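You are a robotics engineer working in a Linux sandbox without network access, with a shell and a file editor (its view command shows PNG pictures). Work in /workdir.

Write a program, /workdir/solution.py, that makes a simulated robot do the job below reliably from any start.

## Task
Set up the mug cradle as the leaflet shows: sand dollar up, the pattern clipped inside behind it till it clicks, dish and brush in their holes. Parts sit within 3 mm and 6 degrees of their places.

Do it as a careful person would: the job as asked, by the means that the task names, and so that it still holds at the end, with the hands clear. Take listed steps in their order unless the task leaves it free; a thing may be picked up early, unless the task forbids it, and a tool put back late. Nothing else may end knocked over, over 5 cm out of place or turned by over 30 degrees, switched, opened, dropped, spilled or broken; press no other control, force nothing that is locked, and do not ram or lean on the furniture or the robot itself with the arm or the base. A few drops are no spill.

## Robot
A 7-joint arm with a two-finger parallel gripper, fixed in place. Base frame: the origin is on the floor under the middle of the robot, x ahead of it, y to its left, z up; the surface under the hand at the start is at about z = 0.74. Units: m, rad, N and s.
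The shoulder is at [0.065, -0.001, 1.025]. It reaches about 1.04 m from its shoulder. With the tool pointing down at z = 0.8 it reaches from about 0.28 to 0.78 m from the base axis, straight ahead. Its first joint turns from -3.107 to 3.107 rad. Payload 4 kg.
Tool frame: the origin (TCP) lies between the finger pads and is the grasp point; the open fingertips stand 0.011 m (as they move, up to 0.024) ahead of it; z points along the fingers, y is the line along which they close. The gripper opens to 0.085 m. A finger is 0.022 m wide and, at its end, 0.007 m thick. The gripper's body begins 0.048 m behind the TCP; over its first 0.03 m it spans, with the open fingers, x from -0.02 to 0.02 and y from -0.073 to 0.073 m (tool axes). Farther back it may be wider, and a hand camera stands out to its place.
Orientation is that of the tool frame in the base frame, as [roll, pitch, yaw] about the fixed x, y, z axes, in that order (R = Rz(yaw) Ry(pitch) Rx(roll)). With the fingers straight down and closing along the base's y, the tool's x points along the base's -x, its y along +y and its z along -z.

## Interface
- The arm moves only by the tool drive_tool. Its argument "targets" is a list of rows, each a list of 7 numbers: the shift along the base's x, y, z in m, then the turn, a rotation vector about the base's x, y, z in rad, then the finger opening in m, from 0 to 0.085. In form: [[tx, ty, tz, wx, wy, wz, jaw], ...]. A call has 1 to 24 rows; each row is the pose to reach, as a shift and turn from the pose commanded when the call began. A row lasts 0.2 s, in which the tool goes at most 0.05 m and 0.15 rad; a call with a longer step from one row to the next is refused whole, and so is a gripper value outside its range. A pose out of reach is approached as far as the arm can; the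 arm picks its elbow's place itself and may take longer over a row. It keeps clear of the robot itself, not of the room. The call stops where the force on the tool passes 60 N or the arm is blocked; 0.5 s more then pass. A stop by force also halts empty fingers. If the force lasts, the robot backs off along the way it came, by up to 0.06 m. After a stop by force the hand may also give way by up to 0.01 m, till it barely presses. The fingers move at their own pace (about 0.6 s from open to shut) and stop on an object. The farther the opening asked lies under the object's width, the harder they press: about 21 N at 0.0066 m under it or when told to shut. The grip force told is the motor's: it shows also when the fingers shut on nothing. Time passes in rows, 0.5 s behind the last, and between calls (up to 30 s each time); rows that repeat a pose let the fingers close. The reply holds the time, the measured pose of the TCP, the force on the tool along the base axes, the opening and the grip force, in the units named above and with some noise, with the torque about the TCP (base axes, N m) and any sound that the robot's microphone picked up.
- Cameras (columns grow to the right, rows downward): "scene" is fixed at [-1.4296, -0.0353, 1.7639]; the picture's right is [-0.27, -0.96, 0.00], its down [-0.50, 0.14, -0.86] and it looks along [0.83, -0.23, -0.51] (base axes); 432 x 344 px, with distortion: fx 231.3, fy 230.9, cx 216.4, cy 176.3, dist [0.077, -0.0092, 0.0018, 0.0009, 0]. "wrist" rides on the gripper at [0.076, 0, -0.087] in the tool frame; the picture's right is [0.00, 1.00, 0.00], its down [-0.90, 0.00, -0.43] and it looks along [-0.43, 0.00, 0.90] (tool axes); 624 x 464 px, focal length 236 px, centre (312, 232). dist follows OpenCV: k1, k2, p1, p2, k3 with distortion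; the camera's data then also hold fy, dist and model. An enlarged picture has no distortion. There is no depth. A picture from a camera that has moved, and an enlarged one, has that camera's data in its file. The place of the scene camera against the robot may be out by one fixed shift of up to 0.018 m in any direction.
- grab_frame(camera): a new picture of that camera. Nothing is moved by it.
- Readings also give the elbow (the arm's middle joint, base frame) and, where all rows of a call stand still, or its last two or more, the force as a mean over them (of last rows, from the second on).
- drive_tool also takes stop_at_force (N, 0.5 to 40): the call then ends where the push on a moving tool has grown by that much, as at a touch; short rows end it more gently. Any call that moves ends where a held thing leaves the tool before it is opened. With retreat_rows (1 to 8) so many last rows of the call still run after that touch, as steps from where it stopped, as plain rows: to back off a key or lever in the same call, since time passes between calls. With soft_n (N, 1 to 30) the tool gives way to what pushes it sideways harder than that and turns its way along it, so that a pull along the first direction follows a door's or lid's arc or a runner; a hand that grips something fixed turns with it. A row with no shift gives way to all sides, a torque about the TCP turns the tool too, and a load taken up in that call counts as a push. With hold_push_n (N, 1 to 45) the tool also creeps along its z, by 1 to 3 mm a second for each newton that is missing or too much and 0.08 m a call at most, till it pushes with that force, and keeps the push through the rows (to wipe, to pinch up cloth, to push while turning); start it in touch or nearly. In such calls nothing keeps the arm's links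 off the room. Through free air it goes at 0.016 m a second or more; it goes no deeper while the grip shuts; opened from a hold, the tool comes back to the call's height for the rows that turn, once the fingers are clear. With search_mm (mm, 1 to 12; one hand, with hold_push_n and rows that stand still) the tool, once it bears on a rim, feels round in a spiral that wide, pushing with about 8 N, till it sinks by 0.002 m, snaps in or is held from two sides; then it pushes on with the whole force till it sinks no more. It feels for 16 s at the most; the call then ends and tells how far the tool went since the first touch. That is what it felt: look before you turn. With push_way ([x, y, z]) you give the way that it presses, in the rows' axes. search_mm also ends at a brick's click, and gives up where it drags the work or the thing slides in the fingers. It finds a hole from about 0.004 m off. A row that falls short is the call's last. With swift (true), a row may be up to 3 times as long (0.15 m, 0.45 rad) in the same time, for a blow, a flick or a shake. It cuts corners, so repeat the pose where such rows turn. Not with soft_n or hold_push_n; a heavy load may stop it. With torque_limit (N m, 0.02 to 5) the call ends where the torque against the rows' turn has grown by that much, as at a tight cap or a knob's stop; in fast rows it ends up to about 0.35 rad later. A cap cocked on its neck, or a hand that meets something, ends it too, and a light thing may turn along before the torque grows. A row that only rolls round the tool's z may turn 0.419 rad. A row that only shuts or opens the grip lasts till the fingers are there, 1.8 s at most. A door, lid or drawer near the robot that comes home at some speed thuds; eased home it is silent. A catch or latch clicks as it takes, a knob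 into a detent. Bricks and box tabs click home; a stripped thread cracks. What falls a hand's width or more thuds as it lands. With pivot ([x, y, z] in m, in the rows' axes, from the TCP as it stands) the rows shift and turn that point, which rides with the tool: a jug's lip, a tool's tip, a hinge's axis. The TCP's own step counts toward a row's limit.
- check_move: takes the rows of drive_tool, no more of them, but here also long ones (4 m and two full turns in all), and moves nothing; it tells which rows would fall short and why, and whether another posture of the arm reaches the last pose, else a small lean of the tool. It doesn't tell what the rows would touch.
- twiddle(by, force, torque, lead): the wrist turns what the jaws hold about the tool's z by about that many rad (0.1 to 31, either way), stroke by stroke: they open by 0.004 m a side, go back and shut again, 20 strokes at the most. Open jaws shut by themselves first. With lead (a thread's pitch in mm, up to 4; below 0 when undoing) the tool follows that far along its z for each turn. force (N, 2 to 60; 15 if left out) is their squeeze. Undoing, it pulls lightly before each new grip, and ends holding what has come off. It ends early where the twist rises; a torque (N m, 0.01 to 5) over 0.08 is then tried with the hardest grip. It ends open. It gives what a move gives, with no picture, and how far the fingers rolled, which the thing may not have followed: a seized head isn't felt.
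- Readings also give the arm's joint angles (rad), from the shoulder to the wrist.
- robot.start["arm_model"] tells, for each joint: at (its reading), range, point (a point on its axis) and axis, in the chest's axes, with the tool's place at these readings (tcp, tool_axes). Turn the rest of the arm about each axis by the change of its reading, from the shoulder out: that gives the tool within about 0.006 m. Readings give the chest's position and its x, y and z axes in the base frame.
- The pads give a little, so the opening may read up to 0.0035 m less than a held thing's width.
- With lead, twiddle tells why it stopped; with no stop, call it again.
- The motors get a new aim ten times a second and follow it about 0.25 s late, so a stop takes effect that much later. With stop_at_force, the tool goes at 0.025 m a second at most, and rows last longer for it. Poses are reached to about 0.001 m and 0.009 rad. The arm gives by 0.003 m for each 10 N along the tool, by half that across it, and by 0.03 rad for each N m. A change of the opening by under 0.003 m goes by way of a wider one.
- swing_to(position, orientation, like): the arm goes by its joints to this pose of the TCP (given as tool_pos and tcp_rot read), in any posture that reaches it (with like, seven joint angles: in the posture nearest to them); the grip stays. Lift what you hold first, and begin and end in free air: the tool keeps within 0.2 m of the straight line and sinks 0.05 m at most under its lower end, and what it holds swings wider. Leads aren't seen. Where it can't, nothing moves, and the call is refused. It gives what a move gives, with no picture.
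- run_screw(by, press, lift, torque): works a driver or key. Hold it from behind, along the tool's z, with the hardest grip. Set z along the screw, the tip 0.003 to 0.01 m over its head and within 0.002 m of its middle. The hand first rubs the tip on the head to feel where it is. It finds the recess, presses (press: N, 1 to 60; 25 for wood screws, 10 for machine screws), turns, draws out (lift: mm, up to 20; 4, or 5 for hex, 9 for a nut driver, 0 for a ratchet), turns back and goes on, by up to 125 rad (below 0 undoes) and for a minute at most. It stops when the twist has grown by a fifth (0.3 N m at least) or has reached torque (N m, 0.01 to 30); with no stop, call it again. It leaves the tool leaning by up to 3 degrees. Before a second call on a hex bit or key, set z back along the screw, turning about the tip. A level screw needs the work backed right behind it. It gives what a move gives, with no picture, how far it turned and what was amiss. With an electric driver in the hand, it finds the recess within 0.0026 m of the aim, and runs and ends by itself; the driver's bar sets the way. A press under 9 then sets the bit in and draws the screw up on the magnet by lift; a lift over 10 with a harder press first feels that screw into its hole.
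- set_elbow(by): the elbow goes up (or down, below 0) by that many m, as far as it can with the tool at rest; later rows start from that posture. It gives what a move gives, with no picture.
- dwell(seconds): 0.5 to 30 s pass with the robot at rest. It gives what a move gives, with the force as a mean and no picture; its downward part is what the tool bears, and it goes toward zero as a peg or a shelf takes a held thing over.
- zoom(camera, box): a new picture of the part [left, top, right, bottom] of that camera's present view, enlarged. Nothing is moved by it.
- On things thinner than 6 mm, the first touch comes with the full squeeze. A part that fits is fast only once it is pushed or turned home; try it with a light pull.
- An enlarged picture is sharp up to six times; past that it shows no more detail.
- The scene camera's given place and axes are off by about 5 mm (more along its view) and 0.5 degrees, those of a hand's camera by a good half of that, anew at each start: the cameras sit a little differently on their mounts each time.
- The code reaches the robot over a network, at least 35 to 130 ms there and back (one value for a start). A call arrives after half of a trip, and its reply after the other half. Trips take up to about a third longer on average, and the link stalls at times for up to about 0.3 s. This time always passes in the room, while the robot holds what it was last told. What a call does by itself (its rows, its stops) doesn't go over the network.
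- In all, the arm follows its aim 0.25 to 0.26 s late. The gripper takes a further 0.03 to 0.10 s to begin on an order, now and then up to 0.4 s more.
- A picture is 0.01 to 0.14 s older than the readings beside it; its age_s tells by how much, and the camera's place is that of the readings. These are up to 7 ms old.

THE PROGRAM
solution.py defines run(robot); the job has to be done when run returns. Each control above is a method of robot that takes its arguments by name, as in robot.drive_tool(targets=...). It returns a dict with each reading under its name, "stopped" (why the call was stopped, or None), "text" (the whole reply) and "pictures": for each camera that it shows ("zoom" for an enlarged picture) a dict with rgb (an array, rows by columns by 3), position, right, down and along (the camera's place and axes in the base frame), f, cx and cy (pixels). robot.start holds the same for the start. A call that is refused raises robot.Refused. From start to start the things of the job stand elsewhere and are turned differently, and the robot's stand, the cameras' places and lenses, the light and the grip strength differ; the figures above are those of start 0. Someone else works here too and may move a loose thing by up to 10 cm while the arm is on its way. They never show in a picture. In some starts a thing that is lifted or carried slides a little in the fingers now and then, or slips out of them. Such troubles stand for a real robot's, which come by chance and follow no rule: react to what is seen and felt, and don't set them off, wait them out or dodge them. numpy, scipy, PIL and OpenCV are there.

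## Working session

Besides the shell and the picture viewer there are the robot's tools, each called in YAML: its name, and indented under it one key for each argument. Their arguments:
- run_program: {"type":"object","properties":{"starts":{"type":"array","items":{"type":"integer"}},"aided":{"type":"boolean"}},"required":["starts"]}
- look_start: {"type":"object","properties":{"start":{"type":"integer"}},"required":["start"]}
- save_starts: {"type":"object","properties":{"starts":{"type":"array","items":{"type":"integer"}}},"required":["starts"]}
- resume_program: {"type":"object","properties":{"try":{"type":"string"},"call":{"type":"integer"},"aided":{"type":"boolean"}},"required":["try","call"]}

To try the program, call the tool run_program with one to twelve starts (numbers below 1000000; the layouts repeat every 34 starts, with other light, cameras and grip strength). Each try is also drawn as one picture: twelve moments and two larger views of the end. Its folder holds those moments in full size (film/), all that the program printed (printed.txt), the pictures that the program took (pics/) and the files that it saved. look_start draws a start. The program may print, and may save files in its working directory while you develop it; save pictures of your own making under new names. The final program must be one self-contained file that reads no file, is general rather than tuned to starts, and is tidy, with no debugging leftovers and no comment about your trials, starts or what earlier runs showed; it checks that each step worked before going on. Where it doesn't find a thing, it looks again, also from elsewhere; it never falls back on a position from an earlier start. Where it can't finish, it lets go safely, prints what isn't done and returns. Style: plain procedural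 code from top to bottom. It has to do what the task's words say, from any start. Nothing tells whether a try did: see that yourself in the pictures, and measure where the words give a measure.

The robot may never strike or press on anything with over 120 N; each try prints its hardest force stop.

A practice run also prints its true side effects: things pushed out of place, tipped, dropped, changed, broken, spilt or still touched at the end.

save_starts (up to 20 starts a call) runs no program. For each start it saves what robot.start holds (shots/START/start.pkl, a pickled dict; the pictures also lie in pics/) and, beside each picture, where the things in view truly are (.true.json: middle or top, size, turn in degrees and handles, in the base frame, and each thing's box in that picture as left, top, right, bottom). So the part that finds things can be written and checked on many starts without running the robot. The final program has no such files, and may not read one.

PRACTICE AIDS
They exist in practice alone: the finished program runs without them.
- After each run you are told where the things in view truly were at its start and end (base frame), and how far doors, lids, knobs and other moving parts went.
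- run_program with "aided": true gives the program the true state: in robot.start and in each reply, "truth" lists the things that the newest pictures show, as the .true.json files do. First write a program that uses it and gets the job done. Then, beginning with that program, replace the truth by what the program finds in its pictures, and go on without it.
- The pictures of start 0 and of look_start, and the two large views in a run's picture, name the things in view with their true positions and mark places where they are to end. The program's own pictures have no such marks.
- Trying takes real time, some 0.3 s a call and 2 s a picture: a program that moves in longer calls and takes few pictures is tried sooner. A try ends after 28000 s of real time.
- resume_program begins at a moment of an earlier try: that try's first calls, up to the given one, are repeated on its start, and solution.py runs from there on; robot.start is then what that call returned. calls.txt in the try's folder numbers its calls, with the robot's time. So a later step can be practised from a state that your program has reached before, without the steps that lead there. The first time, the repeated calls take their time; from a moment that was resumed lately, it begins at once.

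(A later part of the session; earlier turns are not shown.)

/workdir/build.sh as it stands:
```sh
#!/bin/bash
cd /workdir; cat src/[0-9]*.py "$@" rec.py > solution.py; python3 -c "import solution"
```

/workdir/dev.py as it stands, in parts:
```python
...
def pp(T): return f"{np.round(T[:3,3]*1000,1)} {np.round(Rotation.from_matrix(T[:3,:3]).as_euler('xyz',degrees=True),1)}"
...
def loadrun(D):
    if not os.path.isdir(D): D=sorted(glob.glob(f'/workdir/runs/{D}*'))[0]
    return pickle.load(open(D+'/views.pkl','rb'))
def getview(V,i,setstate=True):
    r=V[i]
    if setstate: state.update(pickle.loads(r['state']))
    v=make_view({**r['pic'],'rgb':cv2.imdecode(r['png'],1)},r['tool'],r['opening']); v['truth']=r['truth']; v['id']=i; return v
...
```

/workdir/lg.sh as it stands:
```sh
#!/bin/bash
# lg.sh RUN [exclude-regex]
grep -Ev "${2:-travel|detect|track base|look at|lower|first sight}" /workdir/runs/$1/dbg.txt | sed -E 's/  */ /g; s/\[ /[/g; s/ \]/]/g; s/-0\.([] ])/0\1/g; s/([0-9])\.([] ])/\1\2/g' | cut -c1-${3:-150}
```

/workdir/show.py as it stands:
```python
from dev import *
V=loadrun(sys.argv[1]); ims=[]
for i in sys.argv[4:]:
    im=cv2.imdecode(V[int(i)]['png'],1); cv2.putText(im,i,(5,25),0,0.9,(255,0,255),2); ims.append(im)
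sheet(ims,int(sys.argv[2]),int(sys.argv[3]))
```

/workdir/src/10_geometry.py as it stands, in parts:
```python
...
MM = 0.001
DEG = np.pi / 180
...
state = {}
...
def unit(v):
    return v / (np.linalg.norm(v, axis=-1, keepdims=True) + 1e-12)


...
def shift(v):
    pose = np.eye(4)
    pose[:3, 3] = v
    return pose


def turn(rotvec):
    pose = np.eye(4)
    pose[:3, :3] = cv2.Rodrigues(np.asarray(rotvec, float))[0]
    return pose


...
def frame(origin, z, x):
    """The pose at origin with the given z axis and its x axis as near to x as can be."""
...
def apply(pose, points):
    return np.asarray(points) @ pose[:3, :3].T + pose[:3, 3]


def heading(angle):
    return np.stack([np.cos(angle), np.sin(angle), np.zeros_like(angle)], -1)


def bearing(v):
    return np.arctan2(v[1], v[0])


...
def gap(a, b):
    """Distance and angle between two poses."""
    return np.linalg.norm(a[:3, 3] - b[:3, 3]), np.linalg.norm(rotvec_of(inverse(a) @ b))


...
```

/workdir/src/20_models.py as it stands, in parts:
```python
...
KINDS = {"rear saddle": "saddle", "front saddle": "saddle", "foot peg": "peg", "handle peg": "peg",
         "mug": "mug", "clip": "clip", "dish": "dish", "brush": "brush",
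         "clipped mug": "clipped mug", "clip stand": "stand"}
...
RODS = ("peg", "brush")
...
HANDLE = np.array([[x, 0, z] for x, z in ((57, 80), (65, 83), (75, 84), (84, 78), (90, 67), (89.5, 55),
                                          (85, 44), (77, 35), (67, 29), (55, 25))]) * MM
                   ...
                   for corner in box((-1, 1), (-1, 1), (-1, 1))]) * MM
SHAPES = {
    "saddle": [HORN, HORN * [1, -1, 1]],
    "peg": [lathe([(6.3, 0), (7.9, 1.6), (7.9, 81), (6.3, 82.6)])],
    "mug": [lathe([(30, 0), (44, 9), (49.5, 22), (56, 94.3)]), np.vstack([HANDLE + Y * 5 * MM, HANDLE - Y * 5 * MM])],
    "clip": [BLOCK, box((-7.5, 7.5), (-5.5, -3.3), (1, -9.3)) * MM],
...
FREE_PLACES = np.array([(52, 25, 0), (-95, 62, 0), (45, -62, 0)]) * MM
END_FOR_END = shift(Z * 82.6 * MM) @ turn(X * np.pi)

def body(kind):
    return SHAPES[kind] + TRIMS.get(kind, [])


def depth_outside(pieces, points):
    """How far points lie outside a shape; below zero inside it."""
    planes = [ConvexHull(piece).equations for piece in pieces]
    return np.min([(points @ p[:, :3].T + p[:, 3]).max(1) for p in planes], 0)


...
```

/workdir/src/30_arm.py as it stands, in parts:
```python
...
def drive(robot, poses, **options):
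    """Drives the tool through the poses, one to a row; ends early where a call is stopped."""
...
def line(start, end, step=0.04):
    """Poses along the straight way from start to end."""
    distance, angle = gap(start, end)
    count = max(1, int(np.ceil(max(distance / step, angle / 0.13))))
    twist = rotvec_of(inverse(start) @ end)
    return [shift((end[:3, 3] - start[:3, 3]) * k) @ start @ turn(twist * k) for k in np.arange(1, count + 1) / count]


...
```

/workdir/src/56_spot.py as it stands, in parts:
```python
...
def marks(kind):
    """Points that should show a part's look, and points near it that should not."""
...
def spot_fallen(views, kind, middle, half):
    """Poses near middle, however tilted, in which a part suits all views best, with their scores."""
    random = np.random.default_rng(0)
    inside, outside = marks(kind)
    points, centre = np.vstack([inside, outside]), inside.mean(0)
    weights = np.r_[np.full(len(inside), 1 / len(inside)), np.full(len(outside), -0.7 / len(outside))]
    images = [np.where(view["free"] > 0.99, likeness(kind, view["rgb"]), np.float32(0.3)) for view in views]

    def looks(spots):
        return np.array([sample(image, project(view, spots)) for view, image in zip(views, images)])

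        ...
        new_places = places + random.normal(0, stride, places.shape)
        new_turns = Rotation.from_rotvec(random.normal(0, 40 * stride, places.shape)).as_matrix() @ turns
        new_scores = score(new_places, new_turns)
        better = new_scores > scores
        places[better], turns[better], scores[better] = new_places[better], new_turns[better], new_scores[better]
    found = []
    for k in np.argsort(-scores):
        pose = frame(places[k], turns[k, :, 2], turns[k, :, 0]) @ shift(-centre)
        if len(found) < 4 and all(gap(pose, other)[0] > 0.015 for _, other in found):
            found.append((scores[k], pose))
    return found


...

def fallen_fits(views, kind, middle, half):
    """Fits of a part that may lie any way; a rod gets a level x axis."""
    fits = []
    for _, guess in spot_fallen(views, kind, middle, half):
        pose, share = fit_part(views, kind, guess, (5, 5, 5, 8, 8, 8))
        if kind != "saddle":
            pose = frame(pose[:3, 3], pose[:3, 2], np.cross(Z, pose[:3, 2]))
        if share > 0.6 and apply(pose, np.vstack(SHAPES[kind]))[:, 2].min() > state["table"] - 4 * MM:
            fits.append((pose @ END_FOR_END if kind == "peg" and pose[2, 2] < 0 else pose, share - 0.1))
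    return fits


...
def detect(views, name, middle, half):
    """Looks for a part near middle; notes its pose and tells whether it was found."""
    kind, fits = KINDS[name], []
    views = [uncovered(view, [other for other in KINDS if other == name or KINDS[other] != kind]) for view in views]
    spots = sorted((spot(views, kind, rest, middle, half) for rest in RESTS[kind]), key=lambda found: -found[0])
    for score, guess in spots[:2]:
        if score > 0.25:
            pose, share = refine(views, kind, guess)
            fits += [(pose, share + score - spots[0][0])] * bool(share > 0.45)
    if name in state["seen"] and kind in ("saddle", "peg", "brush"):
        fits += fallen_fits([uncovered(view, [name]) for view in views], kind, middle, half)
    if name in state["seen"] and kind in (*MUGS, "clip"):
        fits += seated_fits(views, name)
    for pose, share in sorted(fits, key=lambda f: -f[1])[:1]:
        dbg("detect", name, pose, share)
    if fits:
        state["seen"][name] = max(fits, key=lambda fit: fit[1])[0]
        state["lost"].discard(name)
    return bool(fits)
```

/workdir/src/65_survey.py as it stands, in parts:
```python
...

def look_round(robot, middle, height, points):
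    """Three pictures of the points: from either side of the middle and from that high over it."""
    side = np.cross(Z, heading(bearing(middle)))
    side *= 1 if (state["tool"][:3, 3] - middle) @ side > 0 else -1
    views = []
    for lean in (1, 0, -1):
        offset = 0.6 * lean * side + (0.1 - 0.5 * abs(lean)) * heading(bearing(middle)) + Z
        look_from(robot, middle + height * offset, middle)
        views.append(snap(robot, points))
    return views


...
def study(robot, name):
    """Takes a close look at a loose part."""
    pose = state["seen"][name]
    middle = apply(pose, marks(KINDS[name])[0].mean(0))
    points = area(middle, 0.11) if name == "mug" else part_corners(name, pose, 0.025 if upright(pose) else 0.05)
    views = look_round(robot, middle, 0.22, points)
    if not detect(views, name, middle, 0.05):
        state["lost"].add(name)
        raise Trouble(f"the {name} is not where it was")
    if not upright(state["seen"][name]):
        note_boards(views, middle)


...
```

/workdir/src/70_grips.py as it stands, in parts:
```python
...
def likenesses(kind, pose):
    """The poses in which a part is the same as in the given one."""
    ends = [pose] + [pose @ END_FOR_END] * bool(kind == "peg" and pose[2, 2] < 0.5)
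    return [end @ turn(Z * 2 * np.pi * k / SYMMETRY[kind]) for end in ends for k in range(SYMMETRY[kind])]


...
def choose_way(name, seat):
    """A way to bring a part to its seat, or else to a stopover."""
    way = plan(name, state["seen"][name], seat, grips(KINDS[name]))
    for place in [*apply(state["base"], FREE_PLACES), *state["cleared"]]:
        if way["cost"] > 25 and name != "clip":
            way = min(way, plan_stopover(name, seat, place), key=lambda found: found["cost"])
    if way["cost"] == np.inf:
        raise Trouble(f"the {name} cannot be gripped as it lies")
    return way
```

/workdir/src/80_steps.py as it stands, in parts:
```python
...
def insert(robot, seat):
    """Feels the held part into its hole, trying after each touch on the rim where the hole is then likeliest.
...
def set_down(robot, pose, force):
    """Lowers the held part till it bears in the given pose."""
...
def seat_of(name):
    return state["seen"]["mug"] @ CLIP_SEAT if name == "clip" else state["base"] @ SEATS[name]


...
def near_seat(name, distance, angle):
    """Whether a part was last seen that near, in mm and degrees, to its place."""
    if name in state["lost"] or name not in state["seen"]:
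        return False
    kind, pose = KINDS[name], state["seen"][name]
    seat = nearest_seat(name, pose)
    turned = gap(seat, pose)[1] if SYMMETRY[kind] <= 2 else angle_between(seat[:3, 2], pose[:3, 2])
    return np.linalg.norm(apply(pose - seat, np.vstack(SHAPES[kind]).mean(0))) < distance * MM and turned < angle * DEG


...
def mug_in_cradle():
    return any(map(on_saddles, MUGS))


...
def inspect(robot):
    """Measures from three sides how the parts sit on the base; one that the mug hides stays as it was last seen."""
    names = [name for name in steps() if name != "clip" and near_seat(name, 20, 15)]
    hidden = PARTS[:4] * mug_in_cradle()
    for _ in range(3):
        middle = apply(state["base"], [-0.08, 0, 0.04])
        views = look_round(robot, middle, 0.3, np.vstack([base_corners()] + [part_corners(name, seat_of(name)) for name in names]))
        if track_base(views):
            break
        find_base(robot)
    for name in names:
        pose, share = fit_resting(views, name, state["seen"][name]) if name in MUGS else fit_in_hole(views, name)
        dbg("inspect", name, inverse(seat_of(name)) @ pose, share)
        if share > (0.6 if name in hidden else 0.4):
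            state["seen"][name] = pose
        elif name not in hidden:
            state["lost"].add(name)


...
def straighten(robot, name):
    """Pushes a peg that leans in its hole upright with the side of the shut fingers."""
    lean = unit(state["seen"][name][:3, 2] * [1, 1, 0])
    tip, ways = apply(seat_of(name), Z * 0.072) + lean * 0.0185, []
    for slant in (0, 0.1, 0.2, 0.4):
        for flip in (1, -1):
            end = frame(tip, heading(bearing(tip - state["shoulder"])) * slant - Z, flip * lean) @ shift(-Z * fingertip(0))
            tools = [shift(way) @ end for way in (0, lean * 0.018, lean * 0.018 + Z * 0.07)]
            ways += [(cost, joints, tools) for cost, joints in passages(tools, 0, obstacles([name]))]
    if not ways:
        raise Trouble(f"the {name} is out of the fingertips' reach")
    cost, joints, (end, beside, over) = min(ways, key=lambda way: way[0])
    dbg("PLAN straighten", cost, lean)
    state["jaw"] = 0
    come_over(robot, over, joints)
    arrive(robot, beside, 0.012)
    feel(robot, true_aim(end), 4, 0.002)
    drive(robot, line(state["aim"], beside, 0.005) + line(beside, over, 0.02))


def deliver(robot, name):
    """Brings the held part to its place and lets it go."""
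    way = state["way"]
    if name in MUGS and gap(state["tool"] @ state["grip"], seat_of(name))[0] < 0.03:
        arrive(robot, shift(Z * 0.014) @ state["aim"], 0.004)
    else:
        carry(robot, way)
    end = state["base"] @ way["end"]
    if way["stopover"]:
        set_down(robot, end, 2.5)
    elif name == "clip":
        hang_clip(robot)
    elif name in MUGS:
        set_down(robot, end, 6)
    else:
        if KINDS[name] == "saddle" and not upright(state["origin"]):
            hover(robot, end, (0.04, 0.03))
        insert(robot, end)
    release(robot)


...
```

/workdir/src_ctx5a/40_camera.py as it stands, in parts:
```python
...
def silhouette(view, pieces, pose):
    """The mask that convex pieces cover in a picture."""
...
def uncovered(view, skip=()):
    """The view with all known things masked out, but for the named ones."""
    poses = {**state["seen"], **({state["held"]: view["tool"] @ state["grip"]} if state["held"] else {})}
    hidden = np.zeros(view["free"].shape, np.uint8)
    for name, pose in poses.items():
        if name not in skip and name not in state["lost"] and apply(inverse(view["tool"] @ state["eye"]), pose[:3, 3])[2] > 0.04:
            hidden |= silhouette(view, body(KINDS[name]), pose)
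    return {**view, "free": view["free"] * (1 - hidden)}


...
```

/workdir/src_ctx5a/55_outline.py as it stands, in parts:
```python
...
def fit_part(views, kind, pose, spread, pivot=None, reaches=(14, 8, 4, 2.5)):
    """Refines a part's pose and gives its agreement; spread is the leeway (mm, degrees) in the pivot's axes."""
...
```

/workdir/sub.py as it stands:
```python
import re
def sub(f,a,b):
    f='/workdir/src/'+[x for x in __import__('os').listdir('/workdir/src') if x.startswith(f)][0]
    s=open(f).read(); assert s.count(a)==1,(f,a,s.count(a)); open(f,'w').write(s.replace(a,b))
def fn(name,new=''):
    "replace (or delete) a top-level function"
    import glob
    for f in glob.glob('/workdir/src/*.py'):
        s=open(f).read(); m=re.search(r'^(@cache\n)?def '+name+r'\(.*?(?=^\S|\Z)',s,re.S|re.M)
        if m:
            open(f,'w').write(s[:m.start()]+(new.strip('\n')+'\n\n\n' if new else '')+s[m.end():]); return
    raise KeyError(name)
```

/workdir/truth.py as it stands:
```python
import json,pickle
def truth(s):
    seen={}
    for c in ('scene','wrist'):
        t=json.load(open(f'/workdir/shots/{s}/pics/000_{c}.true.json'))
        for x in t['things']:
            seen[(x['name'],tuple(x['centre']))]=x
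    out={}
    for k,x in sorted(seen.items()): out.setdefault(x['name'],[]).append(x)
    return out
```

```bash
cd /workdir && ./lg.sh 039_start6 "travel|inspect (foot|handle)|track|push" 110 | sed -n '/PLAN clipped/,/PLAN dish/p' | head -24; sed -n 192,204p runs/039_start6/log.txt | sed -E 's/M\[[^]]*\]//; s/q\[[^]]*\]//; s/stopped in row ([0-9]+): the force[^[]*/STOP /; s/  */ /g' | cut -c1-150; grep -E "inspect (brush)" runs/039_start31/dbg.txt;  grep -E "inspect (rear|front|clipped)" runs/039_start5/dbg.txt | sed -n 5,13p | sed -E 's/  */ /g'; python3 show.py 039_start32 4 400 84 87 88 89 92 93 94 95
```

```text
[c186 v54] PLAN clipped mug False 1.276 [0 61.4 122.2] [-180 -40 -90] [0.41 0.74 0 1.36 -0.7 1.43 -0.94] [0.45
[c189 v55] look at clipped mug [-0.1 -0.2 -0.3] [0.2 0 0] 1
[c192 v56] look at clipped mug [-0.2 0 0] [0 0 0] 0.918
[c194 v56] gripped 0.0159 [-0.01 -0.41 -0.09]
[c196 v57] in hand [-0.8 -0.3 0.6] [0 0.3 -0.1] 0.9524
[c198 v58] in hand [-0.2 -0.2 0.1] [-0.1 0.1 0] 0.9429
[c200 v59] in hand [-0.3 -0.1 0] [-0.1 0.2 0] 0.9524
[c202 v59] ! ['heard: pop']
[c203 v59] set down [0.19 -0.46 0.19] [1.2 -0.8 -1.2]
[c212 v62] inspect rear saddle [0 0.2 -0.3] [0 0.5 0] 0.9344
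[c212 v62] inspect front saddle [0 0.1 -0.1] [-0.1 0.2 0.1] 1
[c212 v62] inspect mug [0.2 -0.2 -0.2] [0.2 -0.1 -0.4] 0.9774
[c215 v63] look at mug [-0.1 0.2 -0.2] [0.2 0 0.4] 0.985
[c216 v64] look at clip [0 0.5 4.2] [0 0.4 0] 0.6397
[c223 v64] ! ['heard: snap']
[c228 v65] look at mug [-0.2 0.3 0.8] [-0.2 0 -0.1] 0.9852
[c235 v68] inspect rear saddle [0.3 -0.1 0.5] [-0.1 0.5 0.5] 0.9815
[c235 v68] inspect front saddle [0.2 -0.1 -0.4] [0.2 -0.8 0.2] 1
[c235 v68] inspect clipped mug [0.2 0.1 -3.4] [0.4 -0.1 0.2] 0.9322
[c235 v68] PLAN clipped mug False 1.275 [0 61.4 122.2] [-180 -40 -90] [0.4 0.74 0 1.37 -0.7 1.42 -0.93] [0.45 
[c238 v69] look at clipped mug [-0.4 0 0.2] [-0.1 -0.1 0] 0.9855
[c241 v70] look at clipped mug [-0.1 -0.1 0.2] [0.1 0 0] 0.8983
[c243 v70] gripped 0.0159 [0.11 0.19 -0.04]
[c245 v71] in hand [-0.3 -0.8 0.8] [-0.7 0 -0.2] 0.9524
192 zoom 0 {'camera': 'wrist', 'box': [40, 47, 482, 375]} take/close_in/look_at_part/snap
193 drive 1 t329.0 p[0.398, 0.3888, 0.9079] F[-0.1, 0.2, 0.8] o0.0398 g0.1 take/close_in/move/drive
194 drive 2 t330.4 p[0.3985, 0.3885, 0.907] F[-0.5, -0.6, 0.2] o0.0159 g36.6 ['mean force: [-0.01, -0.41, -0.09]'] take/close_in/set_jaw/drive
195 drive 6 t332.1 p[0.398, 0.3897, 0.9215] F[0.6, -0.8, -4.5] o0.0159 g37.0 ['mean force: [-0.08, 0.04, -3.35]'] install/deliver/arrive/drive
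196 zoom 0 {'camera': 'wrist', 'box': [18, 28, 507, 391]} set_down/hover/look_in_hand/snap
197 drive 3 t333.4 p[0.4007, 0.3842, 0.9231] F[0.2, -0.3, -3.0] o0.0159 g36.4 ['mean force: [-0.11, -0.22, -3.65]'] set_down/hover/arrive/drive
198 zoom 0 {'camera': 'wrist', 'box': [18, 26, 508, 390]} set_down/hover/look_in_hand/snap
199 drive 3 t334.7 p[0.4014, 0.3848, 0.919] F[0.1, -0.8, -3.4] o0.0159 g37.5 ['mean force: [0.11, 0.16, -3.48]'] set_down/hover/arrive/drive
200 zoom 0 {'camera': 'wrist', 'box': [19, 26, 508, 390]} set_down/hover/look_in_hand/snap
201 drive 1 t335.6 p[0.3997, 0.3859, 0.9167] F[0.4, 0.4, -2.6] o0.0159 g36.7 set_down/lower/move/drive
202 drive 1 {'stop_at_force': 6} t336.4 p[0.4013, 0.3864, 0.916] F[0.1, 0.4, -3.2] o0.0159 g36.2 lower/feel/move/drive
203 drive 8 {'stop_at_force': 6} t338.7 p[0.401, 0.3847, 0.9074] F[1.2, -0.8, -1.2] o0.0159 g36.8 STOP ['heard: pop', "stopped in row 8: the force on 
204 drive 2 t339.9 p[0.401, 0.3852, 0.9065] F[-0.7, -0.3, -0.8] o0.036 g0.1 ['mean force: [0.0, -0.35, 0.1]'] deliver/release/set_jaw/drive
[c243 v69] inspect brush [0.2 0.2 1.3] [-0.8  1.5  0. ] 0.6413
[c281 v74] inspect brush [ 0.2  0.2 -0.6] [-0.2  0.1  0.1] 0.6695
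[c190 v54] inspect rear saddle [ 0.1 -0.2 0.8] [-0.2 -4. -0. ] 0.9583
[c190 v54] inspect front saddle [0.1 0. 0. ] [-0. 0.8 0.1] 0.9559
[c190 v54] inspect clipped mug [ 0.3 0.7 -3.5] [ 0.1 -0. 0. ] 0.9704
[c216 v62] inspect rear saddle [ 0.3 -0.1 0.4] [-0.3 0.6 0.1] 0.9859
[c216 v62] inspect front saddle [0.1 0. 0.1] [-0.3 0.3 0.1] 1
[c216 v62] inspect clipped mug [ 0.5 -0.2 1.8] [0.1 0.1 0.3] 0.9515
[c242 v70] inspect rear saddle [ 0.3 -0.3 0.5] [-0.3 0.4 0.2] 0.971
[c242 v70] inspect front saddle [ 0.1 -0.3 -0.2] [ 0.4 0. -0.2] 1
[c242 v70] inspect clipped mug [ 0.1 -0.1 -0.4] [ 0.3 -0.3 -0.2] 0.9569
```

View /workdir/pics/a.png

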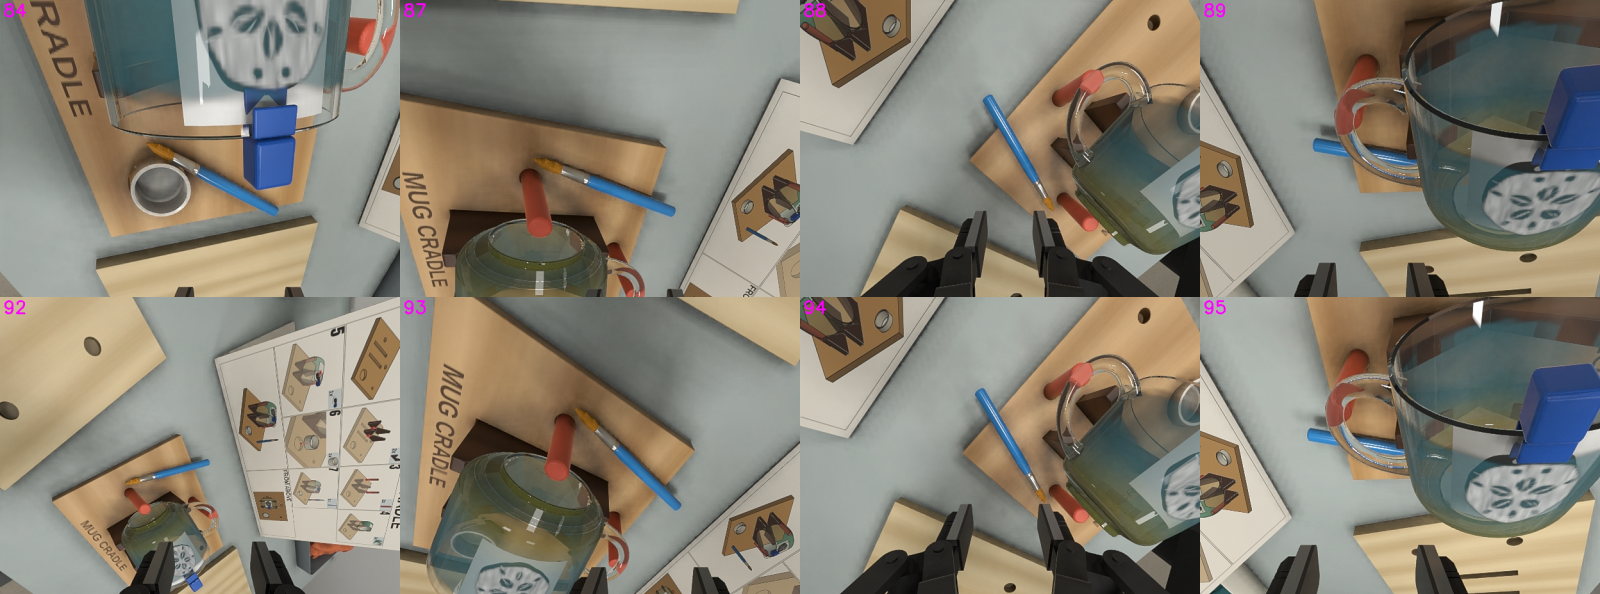

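```bash
cd /workdir && cat > t.py <<'E'
from dev import *
V=loadrun('039_start32')
for ids in ((87,88,89),(93,94,95)):
    vs=[getview(V,i) for i in ids]; P=state['seen']['brush']; mid=apply(P,marks('brush')[0].mean(0)); u=[uncovered(v,['brush']) for v in vs]
    print(pp(P))
    for s,g in spot_fallen(u,'brush',mid,.05):
        p,sh=fit_part(u,'brush',g,(5,5,5,8,8,8)); print(round(s,2),pp(g),pp(p),round(sh,2),[round(fit_part([w],'brush',p,(0,)*6)[1],2) for w in u])
for R in ('039_start1','039_start22','039_start5','039_start6','039_start28','037_start18','037_start24','038_start33'):
    V=loadrun(R); vs=[getview(V,i) for i in (-3,-2,-1)]; S=seat_of('handle peg'); o=R
    for skip in (['handle peg'],['handle peg','clipped mug']):
        u=[uncovered(v,skip) for v in vs]; o+=' |'
        for l in (0*Y,X,-X,Y,-Y):
            p,s=fit_part(u,'peg',S@turn(l*5*DEG),(.5,.5,1,3,3,1),S); o+=' %.1f/%.2f'%(np.degrees(np.arccos(p[2,2])),s)
    print(o)
E
python3 t.py | sed -E 's/  */ /g'
```

```text
[393.6 600. 766. ] [-90. 20. 120.]
0.58 [323.5 555.4 783.9] [-110.7 -41. -44.8] [323.7 555.5 766.4] [-90.9 -48.2 -59.4] 0.3 [np.float64(0.33), np.float64(0.37), np.float64(0.18)]
0.57 [317. 549.8 761.6] [-85.1 0.1 -58.7] [309.2 546.9 764.6] [-89.3 7.9 -59.9] 0.39 [np.float64(0.43), np.float64(0.46), np.float64(0.2)]
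0.54 [327.8 549.6 740.6] [-15.6 68.9 19.1] [332.3 559.9 760.4] [-18.5 84.1 11.8] 0.28 [np.float64(0.33), np.float64(0.33), np.float64(0.12)]
0.53 [330. 558.4 768.5] [-91.5 20.9 -60.7] [334.6 561.5 762.8] [-86.6 27.5 -58.4] 0.29 [np.float64(0.38), np.float64(0.32), np.float64(0.15)]
[394.1 595.9 765.2] [ 90.7 0. -60.1]
0.56 [322.2 556.8 782.8] [-116.4 -54.6 -38.4] [321.1 554.1 768. ] [-93.5 -50.5 -57.6] 0.33 [np.float64(0.34), np.float64(0.39), np.float64(0.16)]
0.56 [321.1 554. 766.3] [ 91.5 8.2 119.3] [318.9 552.8 766.8] [ 91.3 2.7 119.8] 0.32 [np.float64(0.34), np.float64(0.4), np.float64(0.17)]
0.54 [325.2 550.2 750.2] [-66.4 58.6 -35.5] [319.9 553.1 765.2] [-90.3 43.6 -60.3] 0.31 [np.float64(0.35), np.float64(0.4), np.float64(0.16)]
0.49 [409.1 602.9 756.8] [ 60.5 50.9 -86.6] [414.2 607.1 762.8] [ 81.5 65.1 -68.2] 0.4 [np.float64(0.34), np.float64(0.42), np.float64(0.46)]
039_start1 | 0.5/0.75 3.5/0.97 0.3/0.76 3.6/0.97 2.2/0.81 | 0.3/0.52 0.2/0.52 0.3/0.52 0.3/0.52 0.2/0.52
039_start22 | 0.6/0.89 3.4/0.91 2.8/0.56 3.7/0.94 1.8/0.83 | 0.3/0.49 0.7/0.44 0.3/0.48 0.4/0.48 0.2/0.48
039_start5 | 0.3/0.81 4.0/0.55 3.9/0.38 3.8/0.71 4.0/0.65 | 0.2/0.47 4.7/0.32 0.3/0.40 0.2/0.44 0.1/0.44
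039_start6 | 1.2/0.82 4.1/0.96 3.0/0.59 3.4/0.96 3.7/0.78 | 0.8/0.48 1.2/0.43 0.9/0.47 0.7/0.48 0.9/0.47
039_start28 | 0.9/1.00 1.7/0.93 0.9/0.99 0.7/1.00 1.0/1.00 | 0.5/0.62 0.4/0.62 0.5/0.62 0.4/0.63 0.6/0.62
037_start18 | 0.6/0.80 0.9/0.78 2.5/0.62 1.5/0.81 0.6/0.73 | 0.5/0.55 0.5/0.54 0.5/0.54 0.5/0.54 0.5/0.55
037_start24 | 0.4/0.89 2.9/0.94 0.4/0.89 0.2/0.88 2.8/0.93 | 0.3/0.52 0.5/0.53 0.2/0.52 0.2/0.52 0.4/0.53
038_start33 | 1.4/0.90 3.2/0.91 0.2/0.90 0.5/0.86 2.4/0.90 | 0.2/0.50 0.5/0.51 0.3/0.50 0.2/0.51 0.3/0.51
```

```bash
cd /workdir && cat > e.py <<'E'
from sub import *
sub('40','''            hidden |= silhouette(view, body(KINDS[name]), pose)
''','''            hidden |= silhouette(view, [piece for piece in body(KINDS[name]) if piece is not LOOP], pose)
''')
sub('40','''all known things masked out, but for the named ones."""''','''all known things masked out, but for the named ones and the mug's clear handle."""''')
sub('20','''np.vstack([HANDLE + Y * 5 * MM, HANDLE - Y * 5 * MM])],''','LOOP],')
sub('20','''SHAPES = {
''','''LOOP = np.vstack([HANDLE + Y * 5 * MM, HANDLE - Y * 5 * MM])
SHAPES = {
''')
sub('20','''END_FOR_END = shift(Z * 82.6 * MM) @ turn(X * np.pi)''','''# A peg, or the brush's handle, turned end for end.
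REVERSED = {kind: shift(Z * length * MM) @ turn(X * np.pi) for kind, length in (("peg", 82.6), ("brush", 102))}''')
sub('70','[pose @ END_FOR_END]','[pose @ REVERSED["peg"]]')
fn('fallen_fits','''
def fallen_fits(views, name, middle, half):
    """Fits of a part that may lie any way; a rod gets a level x axis."""
    kind, fits = KINDS[name], []
    guesses = [state["seen"][name]] + spot_fallen(views, kind, middle, half)
    for guess in guesses + [guess @ REVERSED[kind] for guess in guesses if kind == "brush"]:
        pose, share = fit_part(views, kind, guess, (5, 5, 5, 8, 8, 8))
        if kind in RODS:
            pose = frame(pose[:3, 3], pose[:3, 2], np.cross(Z, pose[:3, 2]))
        if share > 0.55 and apply(pose, np.vstack(SHAPES[kind]))[:, 2].min() > state["table"] - 4 * MM:
            fits.append((pose @ REVERSED[kind] if kind == "peg" and pose[2, 2] < 0 else pose, share - 0.1))
    return fits
''')
sub('56','for view in views], kind, middle, half)','for view in views], name, middle, half)')
sub('56','''all(gap(pose, other)[0] > 0.015 for _, other in found):
            found.append((scores[k], pose))''','''all(gap(pose, other)[0] > 0.015 for other in found):
            found.append(pose)''')
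sub('56','suits all views best, with their scores."""\n    random','suits all views best."""\n    random')
E
python3 e.py; cat > t.py <<'E'
from dev import *
V=loadrun('039_start32')
for ids in ((87,88,89),(93,94,95)):
    vs=[getview(V,i) for i in ids]; P=state['seen']['brush']; mid=apply(P,marks('brush')[0].mean(0)); u=[uncovered(v,['brush']) for v in vs]
    print([(pp(p),round(float(s),2)) for p,s in fallen_fits(u,'brush',mid,.05)])
for R in ('039_start1','039_start22','039_start5','039_start6','039_start28','037_start18','037_start24','038_start33'):
    V=loadrun(R); vs=[getview(V,i) for i in (-3,-2,-1)]; S=seat_of('handle peg'); o=R
    for skip in (['handle peg'],):
        u=[uncovered(v,skip) for v in vs]; o+=' |'
        for l in (0*Y,X,-X,Y,-Y):
            p,s=fit_part(u,'peg',S@turn(l*5*DEG),(.5,.5,1,3,3,1),S); o+=' %.1f/%.2f'%(np.degrees(np.arccos(p[2,2])),s)
    print(o)
E
python3 t.py | sed -E 's/  */ /g'
```

```text
[('[394.6 596.3 765.4] [ 89.3 -0. -60. ]', 0.68), ('[394.6 596.4 765.4] [ 89.5 -0. -60. ]', 0.67), ('[395.3 596.8 765.2] [ 89.1 -0. -60. ]', 0.7)]
[('[395. 596.3 764.7] [ 89. -0. -60.1]', 0.69), ('[395.1 596.4 764.5] [ 89. -0. -60.]', 0.7), ('[395.1 596.3 764.7] [ 89. -0. -60.1]', 0.7)]
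039_start1 | 0.3/0.60 0.2/0.58 0.3/0.61 0.3/0.59 0.2/0.60
039_start22 | 0.3/0.56 2.7/0.41 0.3/0.55 0.4/0.57 0.3/0.55
039_start5 | 4.6/0.40 4.7/0.40 0.1/0.49 0.2/0.51 3.8/0.40
039_start6 | 0.8/0.58 4.5/0.34 0.9/0.58 0.8/0.57 0.9/0.58
039_start28 | 0.5/0.72 0.3/0.70 0.5/0.71 0.4/0.73 0.5/0.72
037_start18 | 0.5/0.66 0.5/0.67 0.5/0.66 0.6/0.67 0.5/0.66
037_start24 | 0.2/0.69 0.4/0.69 0.1/0.70 0.1/0.69 0.3/0.70
038_start33 | 0.3/0.65 0.7/0.67 0.3/0.64 0.1/0.64 0.8/0.68
```

```bash
cd /workdir && cat > e.py <<'E'
from sub import *
sub('80','(0.6 if name in hidden else 0.4)','(0.48 if name in hidden else 0.4)')
sub('80','''    drive(robot, line(state["aim"], beside, 0.005) + line(beside, over, 0.02))
''','''    drive(robot, line(state["aim"], beside, 0.005) + line(beside, over, 0.02))
    state["seen"][name] = seat_of(name)
''')
sub('80','set_down(robot, end, 6)','set_down(robot, end, 6 if name == "mug" else 3)')
sub('80','apply(pose - seat, np.vstack(SHAPES[kind]).mean(0))','apply(pose - seat, middle_of(kind))')
sub('20','''def depth_outside(''','''def middle_of(kind):
    points = np.vstack(SHAPES[kind])
    return (points.min(0) + points.max(0)) / 2


def depth_outside(''')
sub('70','[*apply(state["base"], FREE_PLACES), *state["cleared"]]','[*state["cleared"], *apply(state["base"], FREE_PLACES)]')
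sub('65','def look_round(robot, middle, height, points):','def look_round(robot, middle, height, points, up=Z):')
sub('65','* heading(bearing(middle)) + Z\n','* heading(bearing(middle)) + up\n')
sub('65','''    """Takes a close look at a loose part."""''','''    """Takes a close look at a loose part, from the side on which the mug does not hide it."""''')
sub('65','''    views = look_round(robot, middle, 0.22, points)
''','''    away = (middle - apply(seat_of("mug"), middle_of("mug"))) * [1, 1, 0]
    views = look_round(robot, middle, 0.22, points, Z + 0.5 * unit(away) * (mug_in_cradle() and np.linalg.norm(away) < 0.15))
''')
E
python3 e.py; ./build.sh; python3 kin.py 27; python3 - <<'E'
import sys; sys.path.insert(0,'/workdir')
from dev import *
V=loadrun('039_start31'); print([x for x in V[68]['truth'] if 'brush' in x['name']])
E
./lg.sh 039_start31 travel 90 | grep -A6 "PLAN brush" | head -7; ./lg.sh 039_start32 travel 120 | grep -B3 "brush slipped"; sed -n 265,267p runs/039_start32/log.txt | cut -c1-140
```

```text
27 0.6/0  0.5/0  ?      ?      3.6/60 4.0/64(q4 0.4) p1.7   0.6/0  0.4/0  L0.5   L0.4   6s
[{'name': 'chubby blue brush', 'centre': [0.416, 0.33, 0.825], 'size': [0.012, 0.012, 0.15], 'yaw': -29.0, 'tilt': 0, 'foot_top_z': [0.75, 0.9]}]
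[c219 v64] PLAN brush False 0.3654 [0 0 104.5] [180 0 90] [0.14 0.55 0 1.43 0 1.16 -0.67] 
[c221 v65] look at brush [0.2 0.3 0] [0 0 0] 0.52
[c225 v65] gripped 0.0115 [-0.05 0.08 -0.06]
[c228 v66] track base True [0.6 0.4 0] [0 0 0] 1
[c231 v66] tap [-0.76 4.7 10.87] [0.1 -0.7 -0.3]
[c234 v66] tap [-1.35 -0.25 0.2] [-0.2 -0.3 -0.1]
[c243 v69] track base True [-0.5 -0.4 0] [0 0 0.1] 0.9751
[c258 v77] PLAN brush False 0.3723 [0 0 104.5] [180 0 90] [0.23 0.58 0 1.39 0 1.18 -0.76] [0.81 0.75 0 1.14 0 1.25 -1.07
[c260 v78] look at brush [-0.4 -0.2 0] [0 0 0] 0.5145
[c264 v78] gripped 0.0119 [0.09 0.05 0.04]
[c266 v78] TROUBLE the brush slipped out of the fingers
265 drive 8  t463.8 p[0.5646, 0.1223, 0.9216] F[-0.2, -0.9, -0.5] M[-0.01, 0.0, -0.03] o0.0119 g26.8 q[ 0.3  0.6  0.2  1.4 -0.1  1.1 -0.7]  
266 drive 14  t467.2 p[0.4632, 0.4242, 0.9244] F[0.2, 0.0, -0.4] M[0.04, 0.04, 0.01] o0.0024 g20.9 q[ 0.9  0.7  0.1  1.1 -0.1  1.2 -1. ]  ['
267 drive 2  t468.6 p[0.4632, 0.4242, 0.9246] F[0.5, -0.2, 0.7] M[0.01, -0.01, 0.0] o0.0449 g0.0 q[ 0.9  0.7  0.1  1.1 -0.1  1.2 -1. ]  ['me
```

```bash
cd /workdir && cat > e.py <<'E'
from sub import *
fn('fit_in_hole','''
def fit_in_hole(views, name):
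    """Fits a part that stands in its hole, where saddles and pegs may lean a little."""
    kind, seat = KINDS[name], seat_of(name)
    views = [uncovered(view, [name]) for view in views]
    guesses = [seat] + [seat @ turn(axis * 5 * DEG) for axis in {"saddle": (Y, -Y), "peg": (X, -X, Y, -Y)}.get(kind, ())]
    spread = (0.5, 0.5, 1, *{"saddle": (1, 3, 1), "peg": (3, 3, 0), "dish": (1, 1, 0), "brush": (0.2, 0.2, 0)}[kind])
    return max((fit_part(views, kind, guess, spread, seat) for guess in guesses), key=lambda fit: fit[1])
''')
E
python3 e.py; ./build.sh; cp -r src src_ctx5b
```

```text
(no output)
```

run_program:
  starts: [100,101,102,103,104,105,106,107]
  aided: true

```text
start 100: the program ran to its end; ended at 402 s after 230 calls; force stops 0; side effects: none; picture: runs/040_start100/film.png
truly, at the start (base frame, m): cradle base middle [0.352, 0.451, 0.75], turned -45.0 degrees; notched saddle middle [0.043, 0.69, 0.779], turned -31.0 degrees; red peg middle [0.127, 0.569, 0.787], turned -31.0 degrees; notched saddle middle [0.094, 0.659, 0.779], turned -31.0 degrees; red peg middle [0.189, 0.671, 0.787], turned -31.0 degrees; frosted glass mug middle [0.536, 0.29, 0.805], turned -25.0 degrees; paint dish middle [0.498, 0.182, 0.77], turned -45.0 degrees; pattern clip middle [0.691, 0.269, 0.816], turned -45.0 degrees; mug board middle [0.562, 0.246, 0.789], turned -45.0 degrees
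truly, at the end (base frame, m): cradle base middle [0.352, 0.451, 0.75], turned -45.0 degrees; notched saddle middle [0.344, 0.443, 0.783], turned -45.0 degrees; red peg middle [0.395, 0.518, 0.791], turned -36.0 degrees; notched saddle middle [0.307, 0.479, 0.783], turned -45.0 degrees; red peg middle [0.279, 0.508, 0.791], turned -17.0 degrees; frosted glass mug middle [0.332, 0.483, 0.837], turned -135.0 degrees; paint dish middle [0.379, 0.354, 0.762], turned -150.0 degrees; chubby blue brush middle [0.464, 0.424, 0.825], turned -30.0 degrees; pattern clip middle [0.332, 0.455, 0.889], turned -135.0 degrees; cradle parts board middle [0.103, 0.654, 0.749], turned -31.0 degrees
The cradle is set up.

start 101: the program ran to its end; ended at 454 s after 260 calls; force stops 0; side effects: none; picture: runs/040_start101/film.png
truly, at the start (base frame, m): cradle base middle [0.409, 0.438, 0.75], turned -134.0 degrees; notched saddle middle [0.081, 0.664, 0.779], turned -44.0 degrees; notched saddle middle [0.124, 0.622, 0.779], turned -44.0 degrees; frosted glass mug middle [0.545, 0.278, 0.805], turned -35.0 degrees; paint dish middle [0.503, 0.157, 0.77], turned -49.0 degrees; chubby blue brush middle [0.566, 0.092, 0.821], turned -49.0 degrees; pattern clip middle [0.701, 0.23, 0.816], turned -49.0 degrees; mug board middle [0.571, 0.216, 0.789], turned -49.0 degrees; leaflet middle [0.603, 0.654, 0.873], turned -41.0 degrees
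truly, at the end (base frame, m): cradle base middle [0.409, 0.438, 0.75], turned -134.0 degrees; notched saddle middle [0.401, 0.446, 0.784], turned -134.0 degrees; red peg middle [0.477, 0.395, 0.791], turned -119.0 degrees; notched saddle middle [0.437, 0.483, 0.783], turned -134.0 degrees; red peg middle [0.468, 0.514, 0.792], turned -56.0 degrees; frosted glass mug middle [0.442, 0.459, 0.837], turned 136.0 degrees; paint dish middle [0.312, 0.41, 0.762], turned 36.0 degrees; chubby blue brush middle [0.384, 0.325, 0.825], turned -43.0 degrees; pattern clip middle [0.414, 0.459, 0.889], turned 136.0 degrees; leaflet middle [0.603, 0.654, 0.873], turned -41.0 degrees; cradle parts board middle [0.131, 0.615, 0.749], turned -44.0 degrees
Trouble: the foot peg is out of the fingertips' reach.
Trouble: the foot peg is out of the fingertips' reach.
Trouble: the foot peg is out of the fingertips' reach.
Trouble: the foot peg is out of the fingertips' reach.
Trouble: the foot peg is out of the fingertips' reach.
Trouble: the foot peg is out of the fingertips' reach.
Trouble: the foot peg is out of the fingertips' reach.
Trouble: the foot peg is out of the fingertips' reach.
Trouble: the foot peg is out of the fingertips' reach.
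Not done: foot peg.

start 102: the program ran to its end; ended at 448 s after 253 calls; force stops 0; side effects: none; picture: runs/040_start102/film.png
truly, at the start (base frame, m): cradle base middle [0.327, 0.411, 0.75], turned -150.0 degrees; notched saddle middle [0.049, 0.691, 0.779], turned -54.0 degrees; red peg middle [0.081, 0.546, 0.787], turned -54.0 degrees; notched saddle middle [0.085, 0.642, 0.779], turned -54.0 degrees; red peg middle [0.178, 0.618, 0.787], turned -54.0 degrees; frosted glass mug middle [0.489, 0.233, 0.805], turned -25.0 degrees; paint dish middle [0.451, 0.126, 0.77], turned -45.0 degrees; chubby blue brush middle [0.518, 0.066, 0.821], turned -45.0 degrees; pattern clip middle [0.644, 0.212, 0.816], turned -45.0 degrees; mug board middle [0.515, 0.189, 0.789], turned -45.0 degrees; leaflet middle [0.532, 0.639, 0.873], turned -52.0 degrees
truly, at the end (base frame, m): cradle base middle [0.327, 0.411, 0.75], turned -150.0 degrees; notched saddle middle [0.366, 0.448, 0.783], turned -150.0 degrees; red peg middle [0.382, 0.353, 0.791], turned -83.0 degrees; notched saddle middle [0.321, 0.421, 0.783], turned -150.0 degrees; frosted glass mug middle [0.363, 0.422, 0.837], turned 121.0 degrees; paint dish middle [0.226, 0.409, 0.762], turned 25.0 degrees; chubby blue brush middle [0.273, 0.309, 0.825], turned -15.0 degrees; pattern clip middle [0.336, 0.43, 0.889], turned 121.0 degrees; leaflet middle [0.532, 0.639, 0.873], turned -52.0 degrees
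The cradle is set up.

start 103: the program ran to its end; ended at 560 s after 314 calls; force stops 0; side effects: none; picture: runs/040_start103/film.png
truly, at the start (base frame, m): cradle base middle [0.468, 0.07, 0.75], turned -90.0 degrees; notched saddle middle [0.459, 0.465, 0.779], turned -99.0 degrees; red peg middle [0.38, 0.34, 0.787], turned -99.0 degrees; notched saddle middle [0.45, 0.405, 0.779], turned -99.0 degrees; red peg middle [0.498, 0.322, 0.787], turned -99.0 degrees; frosted glass mug middle [0.461, -0.181, 0.805], turned -70.0 degrees; paint dish middle [0.358, -0.23, 0.77], turned -90.0 degrees; chubby blue brush middle [0.363, -0.32, 0.821], turned -90.0 degrees; pattern clip middle [0.555, -0.305, 0.816], turned -90.0 degrees; cradle parts board middle [0.449, 0.395, 0.749], turned -99.0 degrees
truly, at the end (base frame, m): cradle base middle [0.468, 0.07, 0.75], turned -90.0 degrees; notched saddle middle [0.456, 0.07, 0.783], turned -90.0 degrees; red peg middle [0.456, 0.162, 0.791], turned -109.0 degrees; notched saddle middle [0.456, 0.122, 0.783], turned -90.0 degrees; red peg middle [0.546, 0.088, 0.791], turned -148.0 degrees; frosted glass mug middle [0.477, 0.107, 0.837], turned -180.0 degrees; paint dish middle [0.417, -0.017, 0.762], turned 144.0 degrees; chubby blue brush middle [0.527, -0.028, 0.825], turned -80.0 degrees; pattern clip middle [0.456, 0.088, 0.889], turned -180.0 degrees; cradle parts board middle [0.449, 0.395, 0.749], turned -99.0 degrees
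Trouble: the dish is not where it was.
The cradle is set up.

start 104: the program ran to its end; ended at 438 s after 255 calls; force stops 0; side effects: none; picture: runs/040_start104/film.png
truly, at the start (base frame, m): cradle base middle [0.443, 0.082, 0.75], turned -93.0 degrees; notched saddle middle [0.478, 0.469, 0.779], turned -89.0 degrees; red peg middle [0.421, 0.332, 0.787], turned -89.0 degrees; notched saddle middle [0.479, 0.409, 0.779], turned -89.0 degrees; red peg middle [0.541, 0.335, 0.787], turned -89.0 degrees; frosted glass mug middle [0.504, -0.169, 0.805], turned -64.0 degrees; paint dish middle [0.407, -0.229, 0.77], turned -84.0 degrees; chubby blue brush middle [0.422, -0.318, 0.821], turned -84.0 degrees; pattern clip middle [0.612, -0.282, 0.816], turned -84.0 degrees; cradle parts board middle [0.48, 0.399, 0.749], turned -89.0 degrees
truly, at the end (base frame, m): cradle base middle [0.443, 0.082, 0.75], turned -93.0 degrees; notched saddle middle [0.431, 0.082, 0.783], turned -93.0 degrees; red peg middle [0.435, 0.174, 0.791], turned -141.0 degrees; notched saddle middle [0.433, 0.134, 0.783], turned -93.0 degrees; red peg middle [0.522, 0.096, 0.791], turned -101.0 degrees; frosted glass mug middle [0.453, 0.118, 0.837], turned 177.0 degrees; paint dish middle [0.39, -0.004, 0.762], turned 163.0 degrees; chubby blue brush middle [0.498, -0.019, 0.825], turned -77.0 degrees; pattern clip middle [0.432, 0.1, 0.889], turned 177.0 degrees; cradle parts board middle [0.48, 0.399, 0.749], turned -89.0 degrees
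The cradle is set up.

start 105: the program ran to its end; ended at 480 s after 266 calls; force stops 0; side effects: none; picture: runs/040_start105/film.png
truly, at the start (base frame, m): cradle base middle [0.347, 0.404, 0.75], turned -51.0 degrees; notched saddle middle [0.123, 0.707, 0.779], turned -44.0 degrees; red peg middle [0.178, 0.569, 0.787], turned -44.0 degrees; notched saddle middle [0.166, 0.665, 0.779], turned -44.0 degrees; red peg middle [0.262, 0.655, 0.787], turned -44.0 degrees; frosted glass mug middle [0.602, 0.282, 0.805], turned -31.0 degrees; paint dish middle [0.552, 0.18, 0.77], turned -51.0 degrees; chubby blue brush middle [0.612, 0.113, 0.821], turned -51.0 degrees; pattern clip middle [0.753, 0.244, 0.816], turned -51.0 degrees; mug board middle [0.622, 0.236, 0.789], turned -51.0 degrees
truly, at the end (base frame, m): cradle base middle [0.347, 0.404, 0.75], turned -51.0 degrees; notched saddle middle [0.305, 0.436, 0.783], turned -51.0 degrees; red peg middle [0.396, 0.466, 0.791], turned -23.0 degrees; notched saddle middle [0.338, 0.396, 0.783], turned -51.0 degrees; red peg middle [0.279, 0.467, 0.791], turned -16.0 degrees; frosted glass mug middle [0.331, 0.437, 0.837], turned -140.0 degrees; paint dish middle [0.364, 0.304, 0.762], turned -162.0 degrees; chubby blue brush middle [0.456, 0.365, 0.825], turned -40.0 degrees; pattern clip middle [0.327, 0.409, 0.889], turned -140.0 degrees; cradle parts board middle [0.173, 0.658, 0.749], turned -44.0 degrees
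Trouble: the handle peg slipped out of the fingers.
The cradle is set up.

start 106: the program ran to its end; ended at 551 s after 268 calls; force stops 0; side effects: none; picture: runs/040_start106/film.png
truly, at the start (base frame, m): cradle base middle [0.332, 0.561, 0.75], turned -132.0 degrees; notched saddle middle [0.056, 0.773, 0.779], turned -49.0 degrees; red peg middle [0.1, 0.632, 0.787], turned -49.0 degrees; notched saddle middle [0.096, 0.728, 0.779], turned -49.0 degrees; red peg middle [0.19, 0.711, 0.787], turned -49.0 degrees; frosted glass mug middle [0.489, 0.38, 0.805], turned -24.0 degrees; paint dish middle [0.452, 0.272, 0.77], turned -44.0 degrees; chubby blue brush middle [0.521, 0.213, 0.821], turned -44.0 degrees; pattern clip middle [0.643, 0.361, 0.816], turned -44.0 degrees; mug board middle [0.515, 0.336, 0.789], turned -44.0 degrees
truly, at the end (base frame, m): cradle base middle [0.332, 0.561, 0.75], turned -132.0 degrees; notched saddle middle [0.359, 0.608, 0.783], turned 48.0 degrees; red peg middle [0.099, 0.632, 0.787], turned -49.0 degrees; notched saddle middle [0.323, 0.57, 0.783], turned -132.0 degrees; red peg middle [0.368, 0.619, 0.775], turned 98.0 degrees; frosted glass mug middle [0.489, 0.38, 0.805], turned -24.0 degrees; paint dish middle [0.452, 0.272, 0.77], turned -44.0 degrees; pattern clip middle [0.643, 0.361, 0.816], turned -44.0 degrees; leaflet middle [0.556, 0.754, 0.873], turned -45.0 degrees; cradle parts board middle [0.102, 0.721, 0.749], turned -49.0 degrees; mug board middle [0.515, 0.336, 0.789], turned -44.0 degrees
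Trouble: the foot peg is not where it was.
Trouble: the foot peg is not where it was.
Trouble: the foot peg is not where it was.
Trouble: the foot peg is not where it was.
Trouble: the foot peg is not where it was.
Trouble: the foot peg is not where it was.
Trouble: the foot peg is not where it was.
Trouble: the foot peg is not where it was.
Trouble: the foot peg is not where it was.
Not done: foot peg, handle peg, mug, clip, dish, brush.

start 107: the program ran to its end; ended at 1082 s after 576 calls; force stops 0; side effects: none; picture: runs/040_start107/film.png
truly, at the start (base frame, m): cradle base middle [0.419, 0.391, 0.75], turned -35.0 degrees; notched saddle middle [0.117, 0.628, 0.779], turned -39.0 degrees; notched saddle middle [0.164, 0.59, 0.779], turned -39.0 degrees; red peg middle [0.26, 0.59, 0.787], turned -39.0 degrees; frosted glass mug middle [0.599, 0.201, 0.805], turned -25.0 degrees; paint dish middle [0.561, 0.093, 0.77], turned -45.0 degrees; chubby blue brush middle [0.628, 0.033, 0.821], turned -45.0 degrees; pattern clip middle [0.753, 0.18, 0.816], turned -45.0 degrees; leaflet middle [0.617, 0.576, 0.873], turned -45.0 degrees; mug board middle [0.624, 0.157, 0.789], turned -45.0 degrees
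truly, at the end (base frame, m): cradle base middle [0.419, 0.391, 0.75], turned -35.0 degrees; notched saddle middle [0.413, 0.38, 0.784], turned -35.0 degrees; red peg middle [0.449, 0.465, 0.791], turned -70.0 degrees; notched saddle middle [0.37, 0.41, 0.783], turned -35.0 degrees; frosted glass mug middle [0.395, 0.417, 0.837], turned -125.0 degrees; paint dish middle [0.561, 0.093, 0.77], turned -45.0 degrees; chubby blue brush middle [0.628, 0.033, 0.821], turned -45.0 degrees; pattern clip middle [0.493, 0.276, 0.76], turned -122.0 degrees; mug board middle [0.624, 0.157, 0.789], turned -45.0 degrees
truly, parts that move: brown carton back bottom flap turns from 90 (shut) to 0 (open) degrees: 0 at the start, 0 to 0 on the way, 0 at the end; curing oven door turns from 0 (shut) to 88 (open) degrees: -0 at the start, -0 to -0 on the way, -0 at the end
Trouble: the clip does not go onto the rim.
Trouble: the clip did not stay on the rim.
Trouble: the clip is not where it was.
Trouble: the clip is not where it was.
Trouble: the clip is nowhere in sight.
Trouble: the clip is nowhere in sight.
Trouble: the clip is not where it was.
Trouble: the clip is nowhere in sight.
Trouble: the clip is not where it was.
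Trouble: the clip is not where it was.
Not done: clip, dish, brush.
```

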